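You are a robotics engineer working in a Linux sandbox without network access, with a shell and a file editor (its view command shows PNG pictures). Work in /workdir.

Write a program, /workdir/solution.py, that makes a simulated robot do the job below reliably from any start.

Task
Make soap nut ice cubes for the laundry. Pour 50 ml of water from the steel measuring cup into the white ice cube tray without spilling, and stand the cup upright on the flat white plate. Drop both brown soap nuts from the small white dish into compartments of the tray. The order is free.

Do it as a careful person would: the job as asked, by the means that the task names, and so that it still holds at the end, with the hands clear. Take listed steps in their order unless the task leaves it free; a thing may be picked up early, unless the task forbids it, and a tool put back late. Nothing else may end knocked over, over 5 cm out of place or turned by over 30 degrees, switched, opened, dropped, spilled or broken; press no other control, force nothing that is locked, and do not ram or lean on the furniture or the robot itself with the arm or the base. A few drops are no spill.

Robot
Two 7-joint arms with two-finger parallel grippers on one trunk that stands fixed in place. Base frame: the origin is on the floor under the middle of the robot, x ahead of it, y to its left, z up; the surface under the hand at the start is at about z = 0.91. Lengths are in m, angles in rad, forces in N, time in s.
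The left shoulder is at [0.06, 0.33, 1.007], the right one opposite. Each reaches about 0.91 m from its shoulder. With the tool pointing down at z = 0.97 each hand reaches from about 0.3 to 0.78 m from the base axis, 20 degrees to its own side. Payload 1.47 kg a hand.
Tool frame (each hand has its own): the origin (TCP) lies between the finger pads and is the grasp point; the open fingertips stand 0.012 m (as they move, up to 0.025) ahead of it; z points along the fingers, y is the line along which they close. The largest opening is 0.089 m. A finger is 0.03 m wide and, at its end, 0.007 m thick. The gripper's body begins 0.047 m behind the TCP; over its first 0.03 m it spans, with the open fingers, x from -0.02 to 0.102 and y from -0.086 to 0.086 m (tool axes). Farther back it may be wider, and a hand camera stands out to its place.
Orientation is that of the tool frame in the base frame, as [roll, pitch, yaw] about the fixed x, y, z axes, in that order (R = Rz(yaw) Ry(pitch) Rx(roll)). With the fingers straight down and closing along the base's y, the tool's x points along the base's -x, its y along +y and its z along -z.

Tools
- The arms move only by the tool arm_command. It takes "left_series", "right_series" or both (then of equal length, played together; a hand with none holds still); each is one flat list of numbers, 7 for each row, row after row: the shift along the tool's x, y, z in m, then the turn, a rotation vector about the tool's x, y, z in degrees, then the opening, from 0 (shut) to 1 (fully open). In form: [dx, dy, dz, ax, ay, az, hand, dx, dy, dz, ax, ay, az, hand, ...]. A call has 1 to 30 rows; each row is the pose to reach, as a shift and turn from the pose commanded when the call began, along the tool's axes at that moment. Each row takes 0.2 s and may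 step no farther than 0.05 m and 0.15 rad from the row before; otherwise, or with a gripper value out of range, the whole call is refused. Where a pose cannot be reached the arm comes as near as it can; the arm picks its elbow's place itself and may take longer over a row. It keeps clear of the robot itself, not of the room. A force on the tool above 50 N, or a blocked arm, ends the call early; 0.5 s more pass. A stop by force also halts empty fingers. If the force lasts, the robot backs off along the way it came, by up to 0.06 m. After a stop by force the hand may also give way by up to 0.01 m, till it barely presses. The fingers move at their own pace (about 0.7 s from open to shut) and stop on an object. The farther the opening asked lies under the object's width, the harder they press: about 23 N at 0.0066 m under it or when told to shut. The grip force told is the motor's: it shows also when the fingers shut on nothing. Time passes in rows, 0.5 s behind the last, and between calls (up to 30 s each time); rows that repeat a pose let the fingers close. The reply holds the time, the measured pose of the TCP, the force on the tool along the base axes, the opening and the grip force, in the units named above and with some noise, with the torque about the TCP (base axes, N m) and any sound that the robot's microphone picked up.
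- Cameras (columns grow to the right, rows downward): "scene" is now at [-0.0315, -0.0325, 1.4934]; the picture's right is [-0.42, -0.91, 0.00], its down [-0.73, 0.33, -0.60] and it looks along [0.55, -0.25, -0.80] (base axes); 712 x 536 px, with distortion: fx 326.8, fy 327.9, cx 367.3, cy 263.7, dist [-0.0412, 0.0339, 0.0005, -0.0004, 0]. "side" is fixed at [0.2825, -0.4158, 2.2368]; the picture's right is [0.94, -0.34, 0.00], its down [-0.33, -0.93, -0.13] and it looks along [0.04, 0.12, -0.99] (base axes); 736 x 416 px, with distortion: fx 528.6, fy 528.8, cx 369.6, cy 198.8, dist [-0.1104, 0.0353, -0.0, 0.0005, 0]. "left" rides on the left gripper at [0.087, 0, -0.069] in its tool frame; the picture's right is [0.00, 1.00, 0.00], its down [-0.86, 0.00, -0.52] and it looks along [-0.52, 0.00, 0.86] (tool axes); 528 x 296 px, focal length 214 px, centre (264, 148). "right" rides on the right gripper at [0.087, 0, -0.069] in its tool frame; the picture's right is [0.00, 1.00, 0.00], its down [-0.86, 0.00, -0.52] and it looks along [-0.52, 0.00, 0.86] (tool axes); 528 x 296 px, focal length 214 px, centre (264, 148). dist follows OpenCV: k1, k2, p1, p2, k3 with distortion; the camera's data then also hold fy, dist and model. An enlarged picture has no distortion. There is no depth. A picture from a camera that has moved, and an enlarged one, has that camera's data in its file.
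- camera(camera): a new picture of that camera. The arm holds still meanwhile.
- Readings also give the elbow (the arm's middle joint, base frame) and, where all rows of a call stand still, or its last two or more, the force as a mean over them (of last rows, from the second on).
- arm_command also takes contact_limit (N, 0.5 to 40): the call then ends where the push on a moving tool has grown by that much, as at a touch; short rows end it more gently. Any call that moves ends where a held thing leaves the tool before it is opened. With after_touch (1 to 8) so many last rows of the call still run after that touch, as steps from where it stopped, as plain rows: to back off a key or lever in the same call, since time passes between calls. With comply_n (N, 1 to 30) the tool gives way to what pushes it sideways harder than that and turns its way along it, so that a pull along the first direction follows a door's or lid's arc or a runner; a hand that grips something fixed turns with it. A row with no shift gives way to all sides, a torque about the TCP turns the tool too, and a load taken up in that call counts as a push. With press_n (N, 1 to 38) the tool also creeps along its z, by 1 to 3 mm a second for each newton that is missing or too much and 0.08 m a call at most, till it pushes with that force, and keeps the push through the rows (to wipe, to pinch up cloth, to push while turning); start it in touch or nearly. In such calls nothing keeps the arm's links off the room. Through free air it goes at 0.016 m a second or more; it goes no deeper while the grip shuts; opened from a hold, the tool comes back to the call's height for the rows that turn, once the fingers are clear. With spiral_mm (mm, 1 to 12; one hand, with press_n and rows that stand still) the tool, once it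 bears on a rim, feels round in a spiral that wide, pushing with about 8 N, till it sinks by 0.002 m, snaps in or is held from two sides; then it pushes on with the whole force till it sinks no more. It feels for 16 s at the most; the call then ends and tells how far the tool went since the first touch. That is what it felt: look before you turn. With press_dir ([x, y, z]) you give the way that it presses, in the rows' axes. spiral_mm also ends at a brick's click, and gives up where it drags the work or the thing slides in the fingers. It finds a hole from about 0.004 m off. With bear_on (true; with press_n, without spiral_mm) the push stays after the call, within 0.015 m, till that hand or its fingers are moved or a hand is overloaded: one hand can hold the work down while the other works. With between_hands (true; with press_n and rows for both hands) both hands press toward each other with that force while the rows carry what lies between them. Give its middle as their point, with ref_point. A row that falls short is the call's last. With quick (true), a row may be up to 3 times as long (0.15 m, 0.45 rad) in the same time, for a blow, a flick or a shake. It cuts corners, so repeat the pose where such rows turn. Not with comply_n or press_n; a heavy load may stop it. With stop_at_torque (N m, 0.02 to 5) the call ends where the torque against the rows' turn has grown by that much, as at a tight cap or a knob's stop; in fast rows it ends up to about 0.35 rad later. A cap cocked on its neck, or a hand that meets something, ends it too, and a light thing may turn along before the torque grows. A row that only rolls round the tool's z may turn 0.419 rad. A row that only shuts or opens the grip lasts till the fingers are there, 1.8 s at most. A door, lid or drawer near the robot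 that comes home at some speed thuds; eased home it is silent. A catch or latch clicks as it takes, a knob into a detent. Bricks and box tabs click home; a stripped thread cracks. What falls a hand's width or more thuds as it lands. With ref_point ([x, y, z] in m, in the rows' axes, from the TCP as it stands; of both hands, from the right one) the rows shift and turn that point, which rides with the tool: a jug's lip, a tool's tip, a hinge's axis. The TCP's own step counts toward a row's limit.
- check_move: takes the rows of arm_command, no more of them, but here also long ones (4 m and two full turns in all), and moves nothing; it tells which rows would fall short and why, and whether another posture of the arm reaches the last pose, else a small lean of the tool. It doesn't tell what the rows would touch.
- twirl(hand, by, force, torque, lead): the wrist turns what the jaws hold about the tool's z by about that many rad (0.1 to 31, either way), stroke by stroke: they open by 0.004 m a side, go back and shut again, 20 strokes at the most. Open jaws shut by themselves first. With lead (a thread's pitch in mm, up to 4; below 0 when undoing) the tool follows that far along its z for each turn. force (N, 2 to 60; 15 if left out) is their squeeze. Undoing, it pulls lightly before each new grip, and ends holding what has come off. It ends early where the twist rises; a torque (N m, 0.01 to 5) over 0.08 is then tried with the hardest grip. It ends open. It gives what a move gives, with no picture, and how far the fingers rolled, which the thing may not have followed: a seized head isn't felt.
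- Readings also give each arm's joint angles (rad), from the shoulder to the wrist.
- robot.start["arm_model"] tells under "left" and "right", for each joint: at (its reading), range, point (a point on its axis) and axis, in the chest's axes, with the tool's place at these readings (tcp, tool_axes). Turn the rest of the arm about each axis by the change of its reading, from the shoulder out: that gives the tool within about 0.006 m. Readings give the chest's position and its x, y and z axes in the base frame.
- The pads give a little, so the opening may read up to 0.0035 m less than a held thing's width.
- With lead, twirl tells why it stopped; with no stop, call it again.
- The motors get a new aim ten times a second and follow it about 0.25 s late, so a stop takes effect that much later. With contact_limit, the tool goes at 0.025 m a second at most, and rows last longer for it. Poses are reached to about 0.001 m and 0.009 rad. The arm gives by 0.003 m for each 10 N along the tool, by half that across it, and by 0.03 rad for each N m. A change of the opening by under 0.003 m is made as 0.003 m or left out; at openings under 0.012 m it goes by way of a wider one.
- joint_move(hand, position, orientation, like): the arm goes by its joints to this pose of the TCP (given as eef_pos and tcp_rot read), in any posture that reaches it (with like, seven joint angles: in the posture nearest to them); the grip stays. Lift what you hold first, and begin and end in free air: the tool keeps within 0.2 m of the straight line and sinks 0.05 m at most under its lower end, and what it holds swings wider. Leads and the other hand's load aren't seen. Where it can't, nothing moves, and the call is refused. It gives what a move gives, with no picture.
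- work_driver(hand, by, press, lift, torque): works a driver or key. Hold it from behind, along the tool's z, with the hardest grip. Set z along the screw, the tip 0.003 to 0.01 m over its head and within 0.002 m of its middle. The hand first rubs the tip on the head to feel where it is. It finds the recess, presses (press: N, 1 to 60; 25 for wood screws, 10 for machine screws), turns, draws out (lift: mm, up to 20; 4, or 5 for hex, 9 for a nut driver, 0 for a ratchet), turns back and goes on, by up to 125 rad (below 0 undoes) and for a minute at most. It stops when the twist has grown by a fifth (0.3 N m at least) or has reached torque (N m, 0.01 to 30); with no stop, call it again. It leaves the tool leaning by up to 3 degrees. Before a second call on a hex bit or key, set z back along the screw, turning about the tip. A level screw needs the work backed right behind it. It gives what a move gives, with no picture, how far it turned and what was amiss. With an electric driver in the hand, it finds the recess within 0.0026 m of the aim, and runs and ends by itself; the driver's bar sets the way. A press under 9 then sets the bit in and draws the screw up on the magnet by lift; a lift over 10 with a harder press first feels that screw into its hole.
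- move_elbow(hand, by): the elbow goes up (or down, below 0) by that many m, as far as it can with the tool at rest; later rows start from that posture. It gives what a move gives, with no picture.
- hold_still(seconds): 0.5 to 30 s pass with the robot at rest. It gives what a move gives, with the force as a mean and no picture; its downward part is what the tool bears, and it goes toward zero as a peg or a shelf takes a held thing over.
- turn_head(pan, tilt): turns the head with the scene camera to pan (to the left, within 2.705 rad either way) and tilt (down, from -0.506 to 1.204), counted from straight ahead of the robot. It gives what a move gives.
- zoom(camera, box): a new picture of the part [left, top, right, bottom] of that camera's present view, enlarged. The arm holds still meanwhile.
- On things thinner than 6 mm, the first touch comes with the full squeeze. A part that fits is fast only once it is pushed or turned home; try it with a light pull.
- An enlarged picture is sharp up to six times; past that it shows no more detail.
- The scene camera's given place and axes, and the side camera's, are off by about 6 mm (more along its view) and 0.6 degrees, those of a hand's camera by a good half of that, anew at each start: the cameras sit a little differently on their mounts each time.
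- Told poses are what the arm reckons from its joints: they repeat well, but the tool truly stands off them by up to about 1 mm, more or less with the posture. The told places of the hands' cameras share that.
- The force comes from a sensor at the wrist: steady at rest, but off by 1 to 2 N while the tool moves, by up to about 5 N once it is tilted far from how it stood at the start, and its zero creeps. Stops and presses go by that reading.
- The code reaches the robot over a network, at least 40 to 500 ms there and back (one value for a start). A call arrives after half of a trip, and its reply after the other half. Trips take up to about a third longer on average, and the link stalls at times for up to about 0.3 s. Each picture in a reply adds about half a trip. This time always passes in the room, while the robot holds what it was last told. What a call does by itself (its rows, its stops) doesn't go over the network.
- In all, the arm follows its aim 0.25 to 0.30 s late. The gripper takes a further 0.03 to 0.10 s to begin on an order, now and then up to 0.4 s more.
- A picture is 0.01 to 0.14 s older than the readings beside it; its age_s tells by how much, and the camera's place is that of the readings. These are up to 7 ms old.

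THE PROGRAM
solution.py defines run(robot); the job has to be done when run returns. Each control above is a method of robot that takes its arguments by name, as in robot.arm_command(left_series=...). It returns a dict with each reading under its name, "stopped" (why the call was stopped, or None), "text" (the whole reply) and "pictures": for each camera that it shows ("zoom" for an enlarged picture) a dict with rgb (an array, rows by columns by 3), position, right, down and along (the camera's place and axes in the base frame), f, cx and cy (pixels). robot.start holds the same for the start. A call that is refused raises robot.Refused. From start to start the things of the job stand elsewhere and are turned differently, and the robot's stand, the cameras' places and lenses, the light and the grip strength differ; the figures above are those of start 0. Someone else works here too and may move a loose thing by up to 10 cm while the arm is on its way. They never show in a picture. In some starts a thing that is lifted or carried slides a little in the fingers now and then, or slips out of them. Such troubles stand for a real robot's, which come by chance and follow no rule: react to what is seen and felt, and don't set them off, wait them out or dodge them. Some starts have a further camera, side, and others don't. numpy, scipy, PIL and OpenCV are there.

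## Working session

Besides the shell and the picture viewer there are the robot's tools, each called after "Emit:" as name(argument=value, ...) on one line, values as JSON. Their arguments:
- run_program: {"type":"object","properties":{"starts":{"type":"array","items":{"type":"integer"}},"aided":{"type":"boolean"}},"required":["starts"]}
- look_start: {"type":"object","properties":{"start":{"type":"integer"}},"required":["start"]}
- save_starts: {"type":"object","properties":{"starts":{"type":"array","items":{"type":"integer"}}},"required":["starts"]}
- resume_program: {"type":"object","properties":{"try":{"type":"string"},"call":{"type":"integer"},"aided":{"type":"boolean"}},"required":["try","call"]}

Start 0 reads:
time: 0.0
left_eef_pos: [0.3919, -0.0015, 1.1534]
left_tcp_rot: [3.141, 0.002, -3.142]
left_wrist_force: [0.0, 0.0, 0.0]
left_wrist_torque: [0.0, 0.0, 0.0]
left_width: 0.0889
left_grip_force: 0.1
left_joint angles: [0.712, 0.012, 0.073, 1.491, -0.002, 1.637, -2.356]
left_elbow: [0.0999, 0.2901, 1.2991]
right_eef_pos: [0.316, -0.3817, 1.2244]
right_tcp_rot: [3.141, 0.0, 3.141]
right_wrist_force: [0.0, 0.0, 0.0]
right_wrist_torque: [0.0, 0.0, 0.0]
right_width: 0.0889
right_grip_force: 0.0
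right_joint angles: [-0.969, -0.648, 0.386, 1.775, 0.248, 1.967, 2.583]
right_elbow: [-0.0021, -0.205, 1.2701]
chest position: [0.0001, -0.0, 1.007]
chest axes: [[1.0, -0.0002, 0.0], [0.0002, 1.0, 0.0], [0.0, 0.0, 1.0]]
head pan, tilt: [-0.431, 0.927]
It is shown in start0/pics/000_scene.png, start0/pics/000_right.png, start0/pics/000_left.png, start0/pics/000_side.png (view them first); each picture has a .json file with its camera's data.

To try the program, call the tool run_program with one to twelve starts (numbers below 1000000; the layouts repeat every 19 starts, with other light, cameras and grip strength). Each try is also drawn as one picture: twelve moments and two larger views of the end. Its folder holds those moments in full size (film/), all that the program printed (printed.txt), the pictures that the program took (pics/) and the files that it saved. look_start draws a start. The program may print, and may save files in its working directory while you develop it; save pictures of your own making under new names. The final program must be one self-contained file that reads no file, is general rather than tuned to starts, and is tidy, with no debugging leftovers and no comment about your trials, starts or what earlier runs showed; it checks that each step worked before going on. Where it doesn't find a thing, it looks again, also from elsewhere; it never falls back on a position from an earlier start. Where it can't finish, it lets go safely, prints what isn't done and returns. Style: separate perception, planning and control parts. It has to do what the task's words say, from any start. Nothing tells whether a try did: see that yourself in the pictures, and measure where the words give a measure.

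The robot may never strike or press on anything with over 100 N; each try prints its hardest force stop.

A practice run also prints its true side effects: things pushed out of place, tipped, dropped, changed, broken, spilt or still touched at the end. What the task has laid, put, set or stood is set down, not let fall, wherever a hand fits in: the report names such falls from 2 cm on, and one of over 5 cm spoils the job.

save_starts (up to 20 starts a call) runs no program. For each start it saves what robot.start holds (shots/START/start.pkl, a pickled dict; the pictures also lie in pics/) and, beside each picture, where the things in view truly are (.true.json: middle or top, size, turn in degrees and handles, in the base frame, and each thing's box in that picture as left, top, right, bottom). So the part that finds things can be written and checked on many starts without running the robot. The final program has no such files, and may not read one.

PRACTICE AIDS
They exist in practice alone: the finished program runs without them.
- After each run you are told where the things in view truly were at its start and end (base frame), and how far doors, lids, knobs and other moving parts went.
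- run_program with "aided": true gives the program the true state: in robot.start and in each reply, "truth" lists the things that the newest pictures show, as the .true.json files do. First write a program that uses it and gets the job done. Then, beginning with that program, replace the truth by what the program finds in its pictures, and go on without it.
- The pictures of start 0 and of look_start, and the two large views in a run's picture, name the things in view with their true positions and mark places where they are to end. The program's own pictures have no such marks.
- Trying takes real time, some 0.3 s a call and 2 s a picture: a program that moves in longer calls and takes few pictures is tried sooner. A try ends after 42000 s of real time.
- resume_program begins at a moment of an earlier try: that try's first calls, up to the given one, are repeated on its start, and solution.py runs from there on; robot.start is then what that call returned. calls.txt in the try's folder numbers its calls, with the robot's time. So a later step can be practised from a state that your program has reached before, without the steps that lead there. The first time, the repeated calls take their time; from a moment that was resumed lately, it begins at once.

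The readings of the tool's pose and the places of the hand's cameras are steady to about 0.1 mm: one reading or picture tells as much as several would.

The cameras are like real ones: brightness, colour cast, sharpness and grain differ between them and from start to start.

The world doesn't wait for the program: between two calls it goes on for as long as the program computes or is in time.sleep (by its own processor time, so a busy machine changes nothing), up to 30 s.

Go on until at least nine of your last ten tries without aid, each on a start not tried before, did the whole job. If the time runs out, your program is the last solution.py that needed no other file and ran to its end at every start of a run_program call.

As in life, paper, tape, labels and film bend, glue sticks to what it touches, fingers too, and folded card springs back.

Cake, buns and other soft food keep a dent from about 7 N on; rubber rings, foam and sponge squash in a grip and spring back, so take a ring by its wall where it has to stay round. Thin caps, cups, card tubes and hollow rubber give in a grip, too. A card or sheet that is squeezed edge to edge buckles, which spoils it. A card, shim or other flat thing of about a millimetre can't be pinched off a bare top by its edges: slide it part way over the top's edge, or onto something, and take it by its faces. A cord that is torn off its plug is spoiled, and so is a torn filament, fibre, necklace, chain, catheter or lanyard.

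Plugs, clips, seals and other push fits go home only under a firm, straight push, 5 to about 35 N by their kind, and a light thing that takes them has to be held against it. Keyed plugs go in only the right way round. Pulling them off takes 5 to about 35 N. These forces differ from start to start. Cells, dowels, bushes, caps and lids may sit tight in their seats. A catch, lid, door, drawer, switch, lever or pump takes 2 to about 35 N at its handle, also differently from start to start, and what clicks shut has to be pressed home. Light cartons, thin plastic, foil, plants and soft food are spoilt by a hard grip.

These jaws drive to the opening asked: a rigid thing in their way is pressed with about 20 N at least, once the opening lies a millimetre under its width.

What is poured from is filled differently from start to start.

```bash
cd /workdir; ls -laR . | head -50; cat start0/pics/*.json; nproc; free -g; python3 -c "import cv2, scipy, numpy, sys; print(cv2.__version__, scipy.__version__, numpy.__version__, sys.version)"; pip list 2>/dev/null
```

```text
.:
total 16
drwxr-xr-x  4 agent agent 4096 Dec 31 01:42 .
drwxr-xr-x 22 root  root  4096 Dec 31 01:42 ..
drwxr-xr-x  2 agent agent 4096 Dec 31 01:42 pics
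drwxr-xr-x  3 agent agent 4096 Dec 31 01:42 start0

./pics:
total 8
drwxr-xr-x 2 agent agent 4096 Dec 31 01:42 .
drwxr-xr-x 4 agent agent 4096 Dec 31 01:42 ..

./start0:
total 12
drwxr-xr-x 3 agent agent 4096 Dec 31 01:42 .
drwxr-xr-x 4 agent agent 4096 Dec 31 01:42 ..
drwxr-xr-x 2 agent agent 4096 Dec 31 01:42 pics

./start0/pics:
total 1528
drwxr-xr-x 2 agent agent   4096 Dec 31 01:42 .
drwxr-xr-x 3 agent agent   4096 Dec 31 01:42 ..
-rw-r--r-- 1 agent agent    195 Jan  1  1970 000_left.json
-rw-r--r-- 1 agent agent 266263 Jan  1  1970 000_left.png
-rw-r--r-- 1 agent agent    196 Jan  1  1970 000_right.json
-rw-r--r-- 1 agent agent 253207 Jan  1  1970 000_right.png
-rw-r--r-- 1 agent agent    279 Jan  1  1970 000_scene.json
-rw-r--r-- 1 agent agent 582108 Jan  1  1970 000_scene.png
-rw-r--r-- 1 agent agent    274 Jan  1  1970 000_side.json
-rw-r--r-- 1 agent agent 427575 Jan  1  1970 000_side.png
{"position": [0.3052, -0.0003, 1.2233], "right": [0.0018, 1.0, 0.0003], "down": [0.8559, -0.0018, 0.517], "along": [0.517, -0.0007, -0.8559], "f": 213.7, "cx": 264.0, "cy": 148.0, "age_s": 0.053}{"position": [0.2288, -0.3823, 1.2947], "right": [0.0018, 1.0, 0.0011], "down": [0.8567, -0.0022, 0.5158], "along": [0.5158, 0.0001, -0.8567], "f": 213.7, "cx": 264.0, "cy": 148.0, "age_s": 0.022}{"position": [-0.0315, -0.0325, 1.4934], "right": [-0.4187, -0.9081, 0.0], "down": [-0.7258, 0.3347, -0.601], "along": [0.5458, -0.2517, -0.7993], "f": 326.8, "cx": 367.3, "cy": 263.7, "fy": 327.9, "dist": [-0.0412, 0.0339, 0.0005, -0.0004, 0], "model": "radial", "age_s": 0.038}{"position": [0.2825, -0.4158, 2.2368], "right": [0.942, -0.3356, 0.0], "down": [-0.3327, -0.9337, -0.1322], "along": [0.0444, 0.1246, -0.9912], "f": 528.6, "cx": 369.6, "cy": 198.8, "fy": 528.8, "dist": [-0.1104, 0.0353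, -0.0, 0.0005, 0], "model": "radial", "age_s": 0.054}2
               total        used        free      shared  buff/cache   available
Mem:               3           0           3           0           0           3
Swap:              0           0           0
4.12.0 1.16.1 2.3.5 3.13.15 (main, Aug  5 2026, 12:25:43) [GCC 15.3.0]
```

View /workdir/start0/pics/000_scene.png

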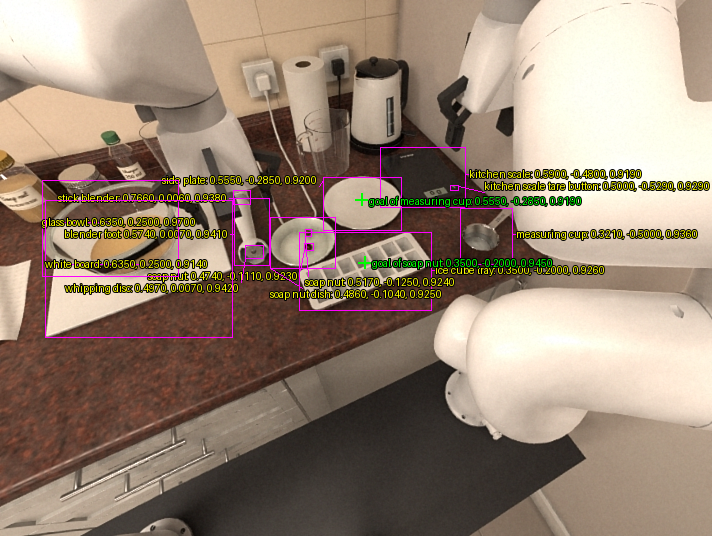

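View /workdir/start0/pics/000_right.png

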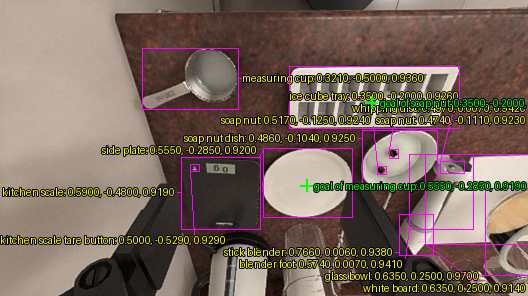

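View /workdir/start0/pics/000_left.png

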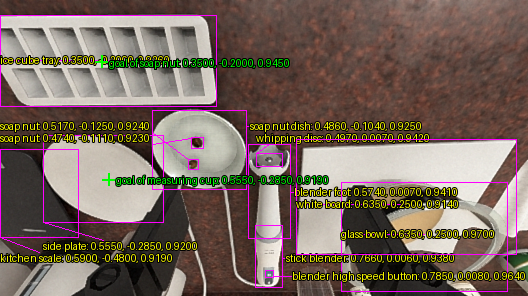

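View /workdir/start0/pics/000_side.png

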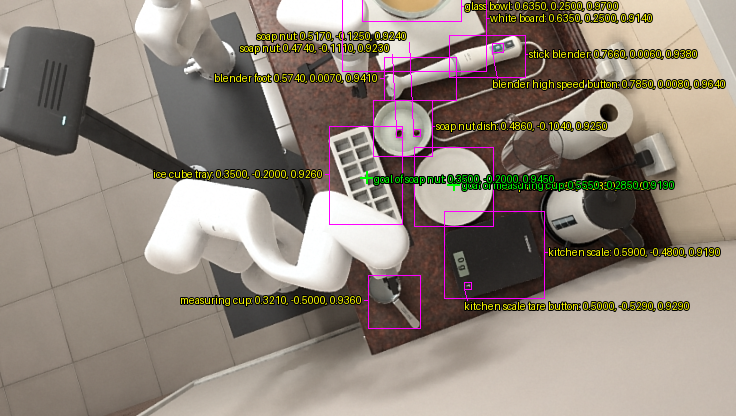

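Emit:
save_starts(starts=[0,1,2,3,4,5,6,7,8,9,10,11,12,13,14,15,16,17,18])

```text
shots/0: start.pkl, pics/000_scene.true.json, pics/000_right.true.json, pics/000_left.true.json, pics/000_side.true.json
shots/1: start.pkl, pics/000_scene.true.json, pics/000_right.true.json, pics/000_left.true.json, pics/000_side.true.json
shots/2: start.pkl, pics/000_scene.true.json, pics/000_right.true.json, pics/000_left.true.json, pics/000_side.true.json
shots/3: start.pkl, pics/000_scene.true.json, pics/000_right.true.json, pics/000_left.true.json, pics/000_side.true.json
shots/4: start.pkl, pics/000_scene.true.json, pics/000_right.true.json, pics/000_left.true.json, pics/000_side.true.json
shots/5: start.pkl, pics/000_scene.true.json, pics/000_right.true.json, pics/000_left.true.json, pics/000_side.true.json
shots/6: start.pkl, pics/000_scene.true.json, pics/000_right.true.json, pics/000_left.true.json, pics/000_side.true.json
shots/7: start.pkl, pics/000_scene.true.json, pics/000_right.true.json, pics/000_left.true.json, pics/000_side.true.json
shots/8: start.pkl, pics/000_scene.true.json, pics/000_right.true.json, pics/000_left.true.json, pics/000_side.true.json
shots/9: start.pkl, pics/000_scene.true.json, pics/000_right.true.json, pics/000_left.true.json, pics/000_side.true.json
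shots/10: start.pkl, pics/000_scene.true.json, pics/000_right.true.json, pics/000_left.true.json, pics/000_side.true.json
shots/11: start.pkl, pics/000_scene.true.json, pics/000_right.true.json, pics/000_left.true.json, pics/000_side.true.json
shots/12: start.pkl, pics/000_scene.true.json, pics/000_right.true.json, pics/000_left.true.json, pics/000_side.true.json
start 13: the simulator could not run this start; take another
shots/14: start.pkl, pics/000_scene.true.json, pics/000_right.true.json, pics/000_left.true.json, pics/000_side.true.json
shots/15: start.pkl, pics/000_scene.true.json, pics/000_right.true.json, pics/000_left.true.json, pics/000_side.true.json
shots/16: start.pkl, pics/000_scene.true.json, pics/000_right.true.json, pics/000_left.true.json, pics/000_side.true.json
shots/17: start.pkl, pics/000_scene.true.json, pics/000_right.true.json, pics/000_left.true.json, pics/000_side.true.json
shots/18: start.pkl, pics/000_scene.true.json, pics/000_right.true.json, pics/000_left.true.json, pics/000_side.true.json
```

```bash
cd /workdir; cat shots/0/pics/000_scene.true.json; echo; python3 -c "
import pickle
s=pickle.load(open('shots/0/start.pkl','rb'))
for k,v in s.items():
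    if k=='pictures':
        for c,p in v.items(): print(c,{a:(b if a!='rgb' else b.shape) for a,b in p.items()})
    else: print(k,repr(v))
"
```

```text
{"time_s": 0.0, "things": [{"name": "measuring cup", "centre": [0.321, -0.5, 0.936], "size": [0.165, 0.078, 0.052], "yaw": -70.0, "tilt": 0, "foot_top_z": [0.91, 0.962], "handles": [[0.337, -0.545, 0.96]], "box": [460, 208, 512, 264]}, {"name": "ice cube tray", "centre": [0.35, -0.2, 0.926], "size": [0.27, 0.105, 0.032], "yaw": -90.0, "tilt": 0, "foot_top_z": [0.91, 0.942], "box": [299, 232, 431, 310]}, {"name": "side plate", "centre": [0.555, -0.285, 0.92], "size": [0.2, 0.197, 0.02], "yaw": -90.0, "tilt": 0, "foot_top_z": [0.91, 0.93], "box": [323, 177, 401, 230]}, {"name": "soap nut", "centre": [0.474, -0.111, 0.923], "size": [0.018, 0.021, 0.016], "yaw": -107.0, "tilt": 84, "foot_top_z": [0.909, 0.937], "box": [304, 243, 313, 250]}, {"name": "soap nut", "centre": [0.517, -0.125, 0.924], "size": [0.019, 0.018, 0.015], "yaw": 157.0, "tilt": 75, "foot_top_z": [0.911, 0.937], "box": [305, 229, 311, 236]}, {"name": "whipping disc", "centre": [0.497, 0.007, 0.942], "moves": "turns", "axis": [1.0, 0.0, -0.02], "pivot": [0.486, 0.007, 0.942], "now": -0.0, "shut_open": [0.0, 360.0], "box": [245, 245, 263, 258]}, {"name": "soap nut dish", "centre": [0.486, -0.104, 0.925], "size": [0.148, 0.144, 0.03], "yaw": -89.0, "tilt": 0, "foot_top_z": [0.91, 0.94], "box": [270, 217, 335, 268]}, {"name": "blender foot", "centre": [0.574, 0.007, 0.941], "size": [0.065, 0.065, 0.178], "yaw": -90.0, "tilt": 91, "foot_top_z": [0.905, 0.977], "box": [234, 198, 269, 265]}, {"name": "kitchen scale tare button", "centre": [0.5, -0.529, 0.929], "handles": [[0.5, -0.529, 0.931]], "moves": "slides", "axis": [0.0, 0.0, -1.0], "now": -0.0, "shut_open":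 [0.0, 0.002], "box": [450, 185, 458, 190]}, {"name": "glass bowl", "centre": [0.635, 0.25, 0.97], "size": [0.248, 0.248, 0.105], "yaw": -90.0, "tilt": 0, "foot_top_z": [0.918, 1.023], "box": [42, 180, 178, 276]}, {"name": "kitchen scale", "centre": [0.59, -0.48, 0.919], "size": [0.17, 0.22, 0.018], "yaw": -94.0, "tilt": 0, "foot_top_z": [0.91, 0.928], "box": [380, 147, 465, 207]}, {"name": "stick blender", "centre": [0.766, 0.006, 0.938], "size": [0.057, 0.057, 0.205], "yaw": -90.0, "tilt": 91, "foot_top_z": [0.906, 0.97], "handles": [[0.771, 0.006, 0.938]], "box": [233, 190, 250, 204]}, {"name": "white board", "centre": [0.635, 0.25, 0.914], "size": [0.36, 0.3, 0.008], "yaw": -88.0, "tilt": 0, "foot_top_z": [0.91, 0.918], "box": [45, 200, 232, 337]}, {"name": "blender high speed button", "centre": [0.785, 0.008, 0.964], "handles": [[0.785, 0.008, 0.967]], "moves": "slides", "axis": [-0.02, -0.05, -1.0], "now": -0.0, "shut_open": [0.0, 0.003]}]}
stopped None
text 'time: 0.0\nleft_eef_pos: [0.3919, -0.0015, 1.1534]\nleft_tcp_rot: [3.141, 0.002, -3.142]\nleft_wrist_force: [0.0, 0.0, 0.0]\nleft_wrist_torque: [0.0, 0.0, 0.0]\nleft_width: 0.0889\nleft_grip_force: 0.1\nleft_joint angles: [0.712, 0.012, 0.073, 1.491, -0.002, 1.637, -2.356]\nleft_elbow: [0.0999, 0.2901, 1.2991]\nright_eef_pos: [0.316, -0.3817, 1.2244]\nright_tcp_rot: [3.141, 0.0, 3.141]\nright_wrist_force: [0.0, 0.0, 0.0]\nright_wrist_torque: [0.0, 0.0, 0.0]\nright_width: 0.0889\nright_grip_force: 0.0\nright_joint angles: [-0.969, -0.648, 0.386, 1.775, 0.248, 1.967, 2.583]\nright_elbow: [-0.0021, -0.205, 1.2701]\nchest position: [0.0001, -0.0, 1.007]\nchest axes: [[1.0, -0.0002, 0.0], [0.0002, 1.0, 0.0], [0.0, 0.0, 1.0]]\nhead pan, tilt: [-0.431, 0.927]'
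time 0.0
left_eef_pos [0.3919, -0.0015, 1.1534]
left_tcp_rot [3.141, 0.002, -3.142]
left_wrist_force [0.0, 0.0, 0.0]
left_wrist_torque [0.0, 0.0, 0.0]
left_width 0.0889
left_grip_force 0.1
left_joint angles [0.712, 0.012, 0.073, 1.491, -0.002, 1.637, -2.356]
left_elbow [0.0999, 0.2901, 1.2991]
right_eef_pos [0.316, -0.3817, 1.2244]
right_tcp_rot [3.141, 0.0, 3.141]
right_wrist_force [0.0, 0.0, 0.0]
right_wrist_torque [0.0, 0.0, 0.0]
right_width 0.0889
right_grip_force 0.0
right_joint angles [-0.969, -0.648, 0.386, 1.775, 0.248, 1.967, 2.583]
right_elbow [-0.0021, -0.205, 1.2701]
chest position [0.0001, -0.0, 1.007]
chest axes [[1.0, -0.0002, 0.0], [0.0002, 1.0, 0.0], [0.0, 0.0, 1.0]]
head pan, tilt [-0.431, 0.927]
scene {'position': array([-0.0315, -0.0325,  1.4934]), 'right': array([-0.4187, -0.9081,  0.    ]), 'down': array([-0.7258,  0.3347, -0.601 ]), 'along': array([ 0.5458, -0.2517, -0.7993]), 'f': 326.8, 'cx': 367.3, 'cy': 263.7, 'fy': 327.9, 'dist': array([-0.0412,  0.0339,  0.0005, -0.0004,  0.    ]), 'model': 'radial', 'age_s': 0.038, 'rgb': (536, 712, 3)}
right {'position': array([ 0.2288, -0.3823,  1.2947]), 'right': array([0.0018, 1.    , 0.0011]), 'down': array([ 0.8567, -0.0022,  0.5158]), 'along': array([ 5.158e-01,  1.000e-04, -8.567e-01]), 'f': 213.7, 'cx': 264.0, 'cy': 148.0, 'age_s': 0.022, 'rgb': (296, 528, 3)}
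left {'position': array([ 3.0520e-01, -3.0000e-04,  1.2233e+00]), 'right': array([1.8e-03, 1.0e+00, 3.0e-04]), 'down': array([ 0.8559, -0.0018,  0.517 ]), 'along': array([ 5.170e-01, -7.000e-04, -8.559e-01]), 'f': 213.7, 'cx': 264.0, 'cy': 148.0, 'age_s': 0.053, 'rgb': (296, 528, 3)}
side {'position': array([ 0.2825, -0.4158,  2.2368]), 'right': array([ 0.942 , -0.3356,  0.    ]), 'down': array([-0.3327, -0.9337, -0.1322]), 'along': array([ 0.0444,  0.1246, -0.9912]), 'f': 528.6, 'cx': 369.6, 'cy': 198.8, 'fy': 528.8, 'dist': array([-0.1104,  0.0353, -0.    ,  0.0005,  0.    ]), 'model': 'radial', 'age_s': 0.054, 'rgb': (416, 736, 3)}
arm_model {'left': {'at': [0.71297, 0.01257, 0.07261, 1.48981, -0.00122, 1.63782, -2.35654], 'range': [[-3.05433, 3.05433], [-2.02458, 2.05949], [-3.05433, 3.05433], [-0.05236, 3.15905], [-3.05433, 3.05433], [-1.65806, 3.10669], [-3.05433, 3.05433]], 'point': [[0.06, 0.33, 0.0], [0.06, 0.33, 0.0], [0.0628, 0.3276, 0.293], [0.0999, 0.2904, 0.2923], [0.3378, 0.0526, 0.393], [0.3378, 0.0526, 0.393], [0.3917, -0.0012, 0.2961]], 'axis': [[0.0, 0.0, -1.0], [0.6541, 0.7564, 0.0], [-0.0096, 0.0083, -0.9999], [0.7072, 0.707, -0.0009], [-0.7054, 0.7056, -0.0683], [0.7072, 0.707, 0.0003], [-0.0011, 0.0007, 1.0]], 'slides': [False, False, False, False, False, False, False], 'tcp': [0.3918, -0.0013, 0.1463], 'tool_axes': [[-1.0, 0.0004, -0.0011], [0.0004, 1.0, -0.0007], [0.0011, -0.0007, -1.0]]}, 'right': {'at': [-0.96883, -0.64682, 0.38502, 1.77483, 0.24749, 1.96664, 2.58309], 'range': [[-3.05433, 3.05433], [-2.02458, 2.05949], [-3.05433, 3.05433], [-0.05236, 3.15905], [-3.05433, 3.05433], [-1.65806, 3.10669], [-3.05433, 3.05433]], 'point': [[0.06, -0.33, 0.0], [0.06, -0.33, 0.0], [-0.04, -0.1844, 0.2338], [-0.0018, -0.2053, 0.2631], [0.2518, -0.3414,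 0.4644], [0.2518, -0.3414, 0.4644], [0.3161, -0.3817, 0.3674]], 'axis': [[0.0, 0.0, 1.0], [0.8243, 0.5662, 0.0], [-0.3413, 0.4968, 0.798], [0.5942, 0.7718, -0.2264], [0.7824, -0.4893, 0.3852], [0.5304, 0.8478, -0.0003], [-0.0005, -0.0001, -1.0]], 'slides': [False, False, False, False, False, False, False], 'tcp': [0.3161, -0.3817, 0.2176], 'tool_axes': [[-1.0, 0.0005, 0.0005], [0.0005, 1.0, -0.0001], [-0.0005, -0.0001, -1.0]]}}
```

```bash
cd /workdir; cat > /tmp/ov.py <<'E'
import pickle,json,glob,os,numpy as np
from PIL import Image
for i in range(19):
    if not os.path.exists(f'shots/{i}'): continue
    s=pickle.load(open(f'shots/{i}/start.pkl','rb'))
    th={}
    for f in glob.glob(f'shots/{i}/pics/*.true.json'):
        for t in json.load(open(f))['things']:
            th[(t['name'],tuple(t['centre']))]=t
    print('==',i,'L',s['left_eef_pos'],'R',s['right_eef_pos'],s['head pan, tilt'],list(s['pictures']), s['chest position'])
    for k,t in sorted(th.items()):
        if any(w in k[0] for w in ['cup','tray','plate','nut']) or k[0]=='kitchen scale':
            print('   ',k[0],t['centre'],t.get('size'),t.get('yaw'),t.get('tilt'),t.get('foot_top_z'),t.get('handles',''))
    print('    others:',sorted({k[0] for k in th if not any(w in k[0] for w in ['cup','tray','plate','nut','scale','blender','whip'])}))
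E
python3 /tmp/ov.py
```

```text
== 0 L [0.3919, -0.0015, 1.1534] R [0.316, -0.3817, 1.2244] [-0.431, 0.927] ['scene', 'right', 'left', 'side'] [0.0001, -0.0, 1.007]
    ice cube tray [0.35, -0.2, 0.926] [0.27, 0.105, 0.032] -90.0 0 [0.91, 0.942] 
    kitchen scale [0.59, -0.48, 0.919] [0.17, 0.22, 0.018] -94.0 0 [0.91, 0.928] 
    measuring cup [0.321, -0.5, 0.936] [0.165, 0.078, 0.052] -70.0 0 [0.91, 0.962] [[0.337, -0.545, 0.96]]
    side plate [0.555, -0.285, 0.92] [0.2, 0.197, 0.02] -90.0 0 [0.91, 0.93] 
    soap nut [0.474, -0.111, 0.923] [0.018, 0.021, 0.016] -107.0 84 [0.909, 0.937] 
    soap nut [0.517, -0.125, 0.924] [0.019, 0.018, 0.015] 157.0 75 [0.911, 0.937] 
    soap nut dish [0.486, -0.104, 0.925] [0.148, 0.144, 0.03] -89.0 0 [0.91, 0.94] 
    others: ['glass bowl', 'white board']
== 1 L [0.3188, -0.032, 1.1531] R [0.2145, -0.3274, 1.2702] [-0.716, 0.981] ['scene', 'right', 'left', 'side'] [0.0, 0.0001, 1.0068]
    ice cube tray [0.312, -0.244, 0.926] [0.27, 0.105, 0.032] -98.0 0 [0.91, 0.942] 
    measuring cup [0.345, -0.51, 0.936] [0.165, 0.078, 0.052] 174.0 0 [0.91, 0.962] [[0.296, -0.505, 0.96]]
    side plate [0.555, -0.285, 0.92] [0.2, 0.197, 0.02] -90.0 0 [0.91, 0.93] 
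    soap nut [0.473, -0.108, 0.923] [0.018, 0.021, 0.016] -99.0 72 [0.908, 0.938] 
    soap nut [0.518, -0.125, 0.924] [0.019, 0.018, 0.015] 156.0 75 [0.91, 0.938] 
    soap nut dish [0.486, -0.104, 0.925] [0.148, 0.144, 0.03] -89.0 0 [0.91, 0.94] 
    others: []
== 2 L [0.391, -0.0227, 1.1531] R [0.3532, -0.4381, 1.2744] [-0.661, 0.979] ['scene', 'right', 'left', 'side'] [0.0, -0.0, 1.0071]
    ice cube tray [0.307, -0.258, 0.926] [0.27, 0.105, 0.032] 86.0 0 [0.91, 0.942] 
    kitchen scale [0.59, -0.53, 0.919] [0.17, 0.22, 0.018] -94.0 0 [0.91, 0.928] 
    measuring cup [0.349, -0.546, 0.936] [0.165, 0.078, 0.052] -128.0 0 [0.91, 0.962] [[0.318, -0.584, 0.96]]
    side plate [0.555, -0.335, 0.92] [0.2, 0.197, 0.02] -90.0 0 [0.91, 0.93] 
    soap nut [0.475, -0.162, 0.923] [0.018, 0.021, 0.016] -115.0 92 [0.909, 0.937] 
    soap nut [0.518, -0.175, 0.924] [0.019, 0.018, 0.015] 156.0 75 [0.91, 0.938] 
    soap nut dish [0.486, -0.154, 0.925] [0.148, 0.144, 0.03] -89.0 0 [0.91, 0.94] 
    others: ['glass bowl', 'white board']
== 3 L [0.3188, -0.0342, 1.1528] R [0.3119, -0.407, 1.2374] [-0.543, 1.051] ['scene', 'right', 'left', 'side'] [0.0001, -0.0, 1.0072]
    ice cube tray [0.353, -0.219, 0.926] [0.27, 0.105, 0.032] -82.0 0 [0.91, 0.942] 
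    measuring cup [0.339, -0.554, 0.936] [0.165, 0.078, 0.052] 16.0 0 [0.91, 0.962] [[0.386, -0.541, 0.96]]
    side plate [0.605, -0.285, 0.92] [0.2, 0.197, 0.02] -90.0 0 [0.91, 0.93] 
    soap nut [0.525, -0.112, 0.923] [0.018, 0.021, 0.016] -115.0 92 [0.909, 0.937] 
    soap nut [0.568, -0.125, 0.924] [0.019, 0.018, 0.015] 156.0 75 [0.91, 0.938] 
    soap nut dish [0.536, -0.104, 0.925] [0.148, 0.144, 0.03] -89.0 0 [0.91, 0.94] 
    others: []
== 4 L [0.3913, -0.0134, 1.153] R [0.2784, -0.4089, 1.2448] [-0.726, 0.787] ['scene', 'right', 'left', 'side'] [-0.0001, -0.0001, 1.0068]
    ice cube tray [0.362, -0.258, 0.926] [0.27, 0.105, 0.032] -90.0 0 [0.91, 0.942] 
    measuring cup [0.432, -0.569, 0.936] [0.165, 0.078, 0.052] 120.0 0 [0.91, 0.962] [[0.408, -0.527, 0.96]]
    side plate [0.605, -0.335, 0.92] [0.2, 0.197, 0.02] -90.0 0 [0.91, 0.93] 
    soap nut [0.524, -0.161, 0.923] [0.018, 0.021, 0.016] -107.0 84 [0.909, 0.937] 
    soap nut [0.567, -0.175, 0.924] [0.019, 0.018, 0.015] 157.0 75 [0.911, 0.937] 
    soap nut dish [0.536, -0.154, 0.925] [0.148, 0.144, 0.03] -89.0 0 [0.91, 0.94] 
    others: ['glass bowl', 'white board']
== 5 L [0.3163, -0.051, 1.1906] R [0.3773, -0.426, 1.2184] [-0.527, 0.991] ['scene', 'right', 'left', 'side'] [-0.0001, 0.0001, 1.007]
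    ice cube tray [0.35, -0.2, 0.926] [0.27, 0.105, 0.032] -90.0 0 [0.91, 0.942] 
    kitchen scale [0.59, -0.48, 0.919] [0.17, 0.22, 0.018] -94.0 0 [0.91, 0.928] 
    measuring cup [0.343, -0.522, 0.936] [0.165, 0.078, 0.052] -163.0 0 [0.91, 0.962] [[0.297, -0.536, 0.96]]
    side plate [0.555, -0.285, 0.92] [0.2, 0.197, 0.02] -90.0 0 [0.91, 0.93] 
    soap nut [0.474, -0.111, 0.923] [0.018, 0.021, 0.016] -107.0 84 [0.909, 0.937] 
    soap nut [0.517, -0.125, 0.924] [0.019, 0.018, 0.015] 157.0 75 [0.911, 0.937] 
    soap nut dish [0.486, -0.104, 0.925] [0.148, 0.144, 0.03] -89.0 0 [0.91, 0.94] 
    others: []
== 6 L [0.3187, -0.0301, 1.1527] R [0.2724, -0.2816, 1.2434] [-0.518, 0.897] ['scene', 'right', 'left', 'side'] [-0.0, -0.0001, 1.0069]
    ice cube tray [0.371, -0.211, 0.926] [0.27, 0.105, 0.032] -89.0 0 [0.91, 0.942] 
    measuring cup [0.437, -0.528, 0.936] [0.165, 0.078, 0.052] -7.0 0 [0.91, 0.962] [[0.485, -0.534, 0.96]]
    side plate [0.655, -0.285, 0.92] [0.2, 0.197, 0.02] -90.0 0 [0.91, 0.93] 
    soap nut [0.574, -0.111, 0.923] [0.018, 0.021, 0.016] -107.0 84 [0.909, 0.937] 
    soap nut [0.617, -0.125, 0.924] [0.019, 0.018, 0.015] 157.0 75 [0.911, 0.937] 
    soap nut dish [0.586, -0.104, 0.925] [0.148, 0.144, 0.03] -89.0 0 [0.91, 0.94] 
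    others: []
== 7 L [0.3198, -0.0181, 1.2309] R [0.3759, -0.5024, 1.2134] [-0.836, 0.944] ['scene', 'right', 'left', 'side'] [-0.0002, -0.0, 1.0069]
    ice cube tray [0.311, -0.206, 0.926] [0.27, 0.105, 0.032] -92.0 0 [0.91, 0.942] 
    kitchen scale [0.64, -0.53, 0.919] [0.17, 0.22, 0.018] -94.0 0 [0.91, 0.928] 
    measuring cup [0.396, -0.573, 0.936] [0.165, 0.078, 0.052] 81.0 0 [0.91, 0.962] [[0.404, -0.525, 0.96]]
    side plate [0.605, -0.335, 0.92] [0.2, 0.197, 0.02] -90.0 0 [0.91, 0.93] 
    soap nut [0.524, -0.161, 0.923] [0.018, 0.021, 0.016] -107.0 84 [0.909, 0.937] 
    soap nut [0.567, -0.175, 0.924] [0.019, 0.018, 0.015] 157.0 75 [0.911, 0.937] 
    soap nut dish [0.536, -0.154, 0.925] [0.148, 0.144, 0.03] -89.0 0 [0.91, 0.94] 
    others: []
== 8 L [0.3206, -0.0047, 1.2423] R [0.2675, -0.286, 1.225] [-0.414, 0.74] ['scene', 'right', 'left', 'side'] [-0.0, 0.0, 1.0069]
    ice cube tray [0.4, -0.25, 0.926] [0.27, 0.105, 0.032] -90.0 0 [0.91, 0.942] 
    measuring cup [0.353, -0.511, 0.936] [0.165, 0.078, 0.052] -41.0 0 [0.91, 0.962] [[0.389, -0.543, 0.96]]
    side plate [0.605, -0.335, 0.92] [0.2, 0.197, 0.02] -90.0 0 [0.91, 0.93] 
    soap nut [0.525, -0.162, 0.923] [0.018, 0.021, 0.016] -115.0 92 [0.909, 0.937] 
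    soap nut [0.568, -0.175, 0.924] [0.019, 0.018, 0.015] 156.0 75 [0.91, 0.938] 
    soap nut dish [0.536, -0.154, 0.925] [0.148, 0.144, 0.03] -89.0 0 [0.91, 0.94] 
    others: []
== 9 L [0.3155, 0.0596, 1.2272] R [0.3003, -0.251, 1.2482] [-0.051, 0.937] ['scene', 'right', 'left', 'side'] [-0.0001, 0.0002, 1.007]
    ice cube tray [0.375, 0.001, 0.926] [0.27, 0.105, 0.032] 99.0 0 [0.91, 0.942] 
    measuring cup [0.342, -0.263, 0.936] [0.165, 0.078, 0.052] -148.0 0 [0.91, 0.962] [[0.3, -0.289, 0.96]]
    side plate [0.605, -0.235, 0.92] [0.2, 0.197, 0.02] -90.0 0 [0.91, 0.93] 
    soap nut [0.523, -0.058, 0.923] [0.018, 0.021, 0.016] -99.0 72 [0.908, 0.938] 
    soap nut [0.568, -0.075, 0.924] [0.019, 0.018, 0.015] 156.0 75 [0.91, 0.938] 
    soap nut dish [0.536, -0.054, 0.925] [0.148, 0.144, 0.03] -89.0 0 [0.91, 0.94] 
    others: []
== 10 L [0.3147, -0.0614, 1.1532] R [0.3097, -0.4151, 1.2139] [-0.707, 0.808] ['scene', 'right', 'left', 'side'] [0.0001, 0.0001, 1.0069]
    ice cube tray [0.374, -0.208, 0.926] [0.27, 0.105, 0.032] 97.0 0 [0.91, 0.942] 
    measuring cup [0.391, -0.589, 0.936] [0.165, 0.078, 0.052] 142.0 0 [0.91, 0.962] [[0.352, -0.559, 0.96]]
    side plate [0.655, -0.335, 0.92] [0.2, 0.197, 0.02] -90.0 0 [0.91, 0.93] 
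    soap nut [0.575, -0.162, 0.923] [0.018, 0.021, 0.016] -115.0 92 [0.909, 0.937] 
    soap nut [0.618, -0.175, 0.924] [0.019, 0.018, 0.015] 156.0 75 [0.91, 0.938] 
    soap nut dish [0.586, -0.154, 0.925] [0.148, 0.144, 0.03] -89.0 0 [0.91, 0.94] 
    others: []
== 11 L [0.3153, -0.057, 1.153] R [0.3596, -0.4441, 1.2034] [-0.593, 0.785] ['scene', 'right', 'left', 'side'] [-0.0001, 0.0001, 1.0071]
    ice cube tray [0.3, -0.234, 0.926] [0.27, 0.105, 0.032] -93.0 0 [0.91, 0.942] 
    kitchen scale [0.59, -0.53, 0.919] [0.17, 0.22, 0.018] -94.0 0 [0.91, 0.928] 
    measuring cup [0.303, -0.449, 0.936] [0.165, 0.078, 0.052] 171.0 0 [0.91, 0.962] [[0.255, -0.441, 0.96]]
    side plate [0.555, -0.335, 0.92] [0.2, 0.197, 0.02] -90.0 0 [0.91, 0.93] 
    soap nut [0.473, -0.158, 0.923] [0.018, 0.021, 0.016] -99.0 72 [0.908, 0.938] 
    soap nut [0.517, -0.175, 0.924] [0.019, 0.018, 0.015] 157.0 75 [0.911, 0.937] 
    soap nut dish [0.486, -0.154, 0.925] [0.148, 0.144, 0.03] -89.0 0 [0.91, 0.94] 
    others: ['glass bowl']
== 12 L [0.3183, 0.0351, 1.1529] R [0.2967, -0.2555, 1.2076] [-0.447, 0.756] ['scene', 'right', 'left', 'side'] [-0.0001, 0.0001, 1.0069]
    ice cube tray [0.4, -0.15, 0.926] [0.27, 0.105, 0.032] -90.0 0 [0.91, 0.942] 
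    measuring cup [0.322, -0.444, 0.936] [0.165, 0.078, 0.052] -107.0 0 [0.91, 0.962] [[0.308, -0.49, 0.96]]
    side plate [0.605, -0.235, 0.92] [0.2, 0.197, 0.02] -90.0 0 [0.91, 0.93] 
    soap nut [0.525, -0.062, 0.923] [0.018, 0.021, 0.016] -115.0 92 [0.909, 0.937] 
    soap nut [0.568, -0.075, 0.924] [0.019, 0.018, 0.015] 156.0 75 [0.91, 0.938] 
    soap nut dish [0.536, -0.054, 0.925] [0.148, 0.144, 0.03] -89.0 0 [0.91, 0.94] 
    others: []
== 14 L [0.3195, -0.0251, 1.1532] R [0.366, -0.5311, 1.1832] [-0.517, 0.916] ['scene', 'right', 'left', 'side'] [-0.0001, 0.0001, 1.007]
    ice cube tray [0.33, -0.246, 0.926] [0.27, 0.105, 0.032] -105.0 0 [0.91, 0.942] 
    kitchen scale [0.59, -0.53, 0.919] [0.17, 0.22, 0.018] -94.0 0 [0.91, 0.928] 
    measuring cup [0.326, -0.551, 0.936] [0.165, 0.078, 0.052] 171.0 0 [0.91, 0.962] [[0.278, -0.543, 0.96]]
    side plate [0.555, -0.335, 0.92] [0.2, 0.197, 0.02] -90.0 0 [0.91, 0.93] 
    soap nut [0.471, -0.155, 0.923] [0.018, 0.021, 0.016] -94.0 45 [0.909, 0.937] 
    soap nut [0.518, -0.176, 0.924] [0.019, 0.018, 0.015] 157.0 75 [0.91, 0.938] 
    soap nut dish [0.486, -0.154, 0.925] [0.148, 0.144, 0.03] -89.0 0 [0.91, 0.94] 
    others: ['glass bowl']
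== 15 L [0.3186, 0.0309, 1.1523] R [0.3012, -0.2514, 1.2605] [-0.689, 0.988] ['scene', 'right', 'left', 'side'] [0.0001, -0.0002, 1.007]
    ice cube tray [0.45, -0.2, 0.926] [0.27, 0.105, 0.032] -90.0 0 [0.91, 0.942] 
    measuring cup [0.42, -0.437, 0.936] [0.165, 0.078, 0.052] -129.0 0 [0.91, 0.962] [[0.389, -0.475, 0.96]]
    side plate [0.655, -0.285, 0.92] [0.2, 0.197, 0.02] -90.0 0 [0.91, 0.93] 
    soap nut [0.575, -0.112, 0.923] [0.018, 0.021, 0.016] -115.0 92 [0.909, 0.937] 
    soap nut [0.618, -0.125, 0.924] [0.019, 0.018, 0.015] 156.0 75 [0.91, 0.938] 
    soap nut dish [0.586, -0.104, 0.925] [0.148, 0.144, 0.03] -89.0 0 [0.91, 0.94] 
    others: []
== 16 L [0.391, -0.0109, 1.153] R [0.2696, -0.2839, 1.2307] [-0.66, 0.798] ['scene', 'right', 'left', 'side'] [-0.0, 0.0, 1.0071]
    ice cube tray [0.363, -0.231, 0.926] [0.27, 0.105, 0.032] -83.0 0 [0.91, 0.942] 
    measuring cup [0.398, -0.55, 0.936] [0.165, 0.078, 0.052] 172.0 0 [0.91, 0.962] [[0.35, -0.543, 0.96]]
    side plate [0.605, -0.285, 0.92] [0.2, 0.197, 0.02] -90.0 0 [0.91, 0.93] 
    soap nut [0.525, -0.112, 0.923] [0.018, 0.021, 0.016] -115.0 92 [0.909, 0.937] 
    soap nut [0.568, -0.125, 0.924] [0.019, 0.018, 0.015] 156.0 75 [0.91, 0.938] 
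    soap nut dish [0.536, -0.104, 0.925] [0.148, 0.144, 0.03] -89.0 0 [0.91, 0.94] 
    others: ['glass bowl']
== 17 L [0.315, -0.0592, 1.1534] R [0.3519, -0.4383, 1.2145] [-0.447, 0.977] ['scene', 'right', 'left', 'side'] [-0.0, 0.0001, 1.0068]
    ice cube tray [0.348, -0.262, 0.926] [0.27, 0.105, 0.032] 96.0 0 [0.91, 0.942] 
    kitchen scale [0.64, -0.48, 0.919] [0.17, 0.22, 0.018] -94.0 0 [0.91, 0.928] 
    measuring cup [0.41, -0.508, 0.936] [0.165, 0.078, 0.052] -38.0 0 [0.91, 0.962] [[0.449, -0.537, 0.96]]
    side plate [0.605, -0.285, 0.92] [0.2, 0.197, 0.02] -90.0 0 [0.91, 0.93] 
    soap nut [0.523, -0.108, 0.923] [0.018, 0.021, 0.016] -99.0 72 [0.908, 0.938] 
    soap nut [0.568, -0.125, 0.924] [0.019, 0.018, 0.015] 156.0 75 [0.91, 0.938] 
    soap nut dish [0.536, -0.104, 0.925] [0.148, 0.144, 0.03] -89.0 0 [0.91, 0.94] 
    others: []
== 18 L [0.3172, 0.0482, 1.2576] R [0.3498, -0.3743, 1.2565] [-0.579, 0.831] ['scene', 'right', 'left', 'side'] [0.0001, 0.0001, 1.0071]
    ice cube tray [0.341, -0.11, 0.926] [0.27, 0.105, 0.032] -99.0 0 [0.91, 0.942] 
    kitchen scale [0.64, -0.43, 0.919] [0.17, 0.22, 0.018] -94.0 0 [0.91, 0.928] 
    measuring cup [0.41, -0.393, 0.936] [0.165, 0.078, 0.052] 93.0 0 [0.91, 0.962] [[0.408, -0.344, 0.96]]
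    side plate [0.605, -0.235, 0.92] [0.2, 0.197, 0.02] -90.0 0 [0.91, 0.93] 
    soap nut [0.525, -0.062, 0.923] [0.018, 0.021, 0.016] -115.0 92 [0.909, 0.937] 
    soap nut [0.568, -0.075, 0.924] [0.019, 0.018, 0.015] 156.0 75 [0.91, 0.938] 
    soap nut dish [0.536, -0.054, 0.925] [0.148, 0.144, 0.03] -89.0 0 [0.91, 0.94] 
    others: []
```

```bash
cd /workdir; mkdir -p v; python3 -c "
import pickle,os,numpy as np
from PIL import Image,ImageDraw
ids=[i for i in range(19) if os.path.exists(f'shots/{i}')]
for n in range(3):
    W=Image.new('RGB',(712*3,536*2))
    for k,i in enumerate(ids[n*6:n*6+6]):
        s=pickle.load(open(f'shots/{i}/start.pkl','rb'))
        im=Image.fromarray(s['pictures']['scene']['rgb']); print(i,im.size, s['pictures']['scene']['f'], s['pictures']['right']['rgb'].shape, s['pictures']['right']['f'],s['pictures']['left']['f'])
        ImageDraw.Draw(im).text((5,5),str(i),fill=(255,0,0))
        W.paste(im,(712*(k%3),536*(k//3)))
    W.save(f'v/ov{n}.png')
"
```

```text
0 (712, 536) 326.8 (296, 528, 3) 213.7 213.7
1 (712, 536) 376.3 (296, 528, 3) 213.7 213.7
2 (712, 536) 349.9 (296, 528, 3) 213.7 213.7
3 (712, 536) 284.4 (296, 528, 3) 213.7 213.7
4 (712, 536) 324.5 (296, 528, 3) 213.7 213.7
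5 (712, 536) 277.6 (296, 528, 3) 213.7 213.7
6 (712, 536) 318.8 (296, 528, 3) 213.7 213.7
7 (712, 536) 282.0 (296, 528, 3) 213.7 213.7
8 (712, 536) 288.2 (296, 528, 3) 213.7 213.7
9 (712, 536) 306.7 (296, 528, 3) 213.7 213.7
10 (712, 536) 290.8 (296, 528, 3) 213.7 213.7
11 (712, 536) 339.4 (296, 528, 3) 213.7 213.7
12 (712, 536) 283.0 (296, 528, 3) 213.7 213.7
14 (712, 536) 382.9 (296, 528, 3) 213.7 213.7
15 (712, 536) 295.9 (296, 528, 3) 213.7 213.7
16 (712, 536) 366.8 (296, 528, 3) 213.7 213.7
17 (712, 536) 314.6 (296, 528, 3) 213.7 213.7
18 (712, 536) 305.3 (296, 528, 3) 213.7 213.7
```

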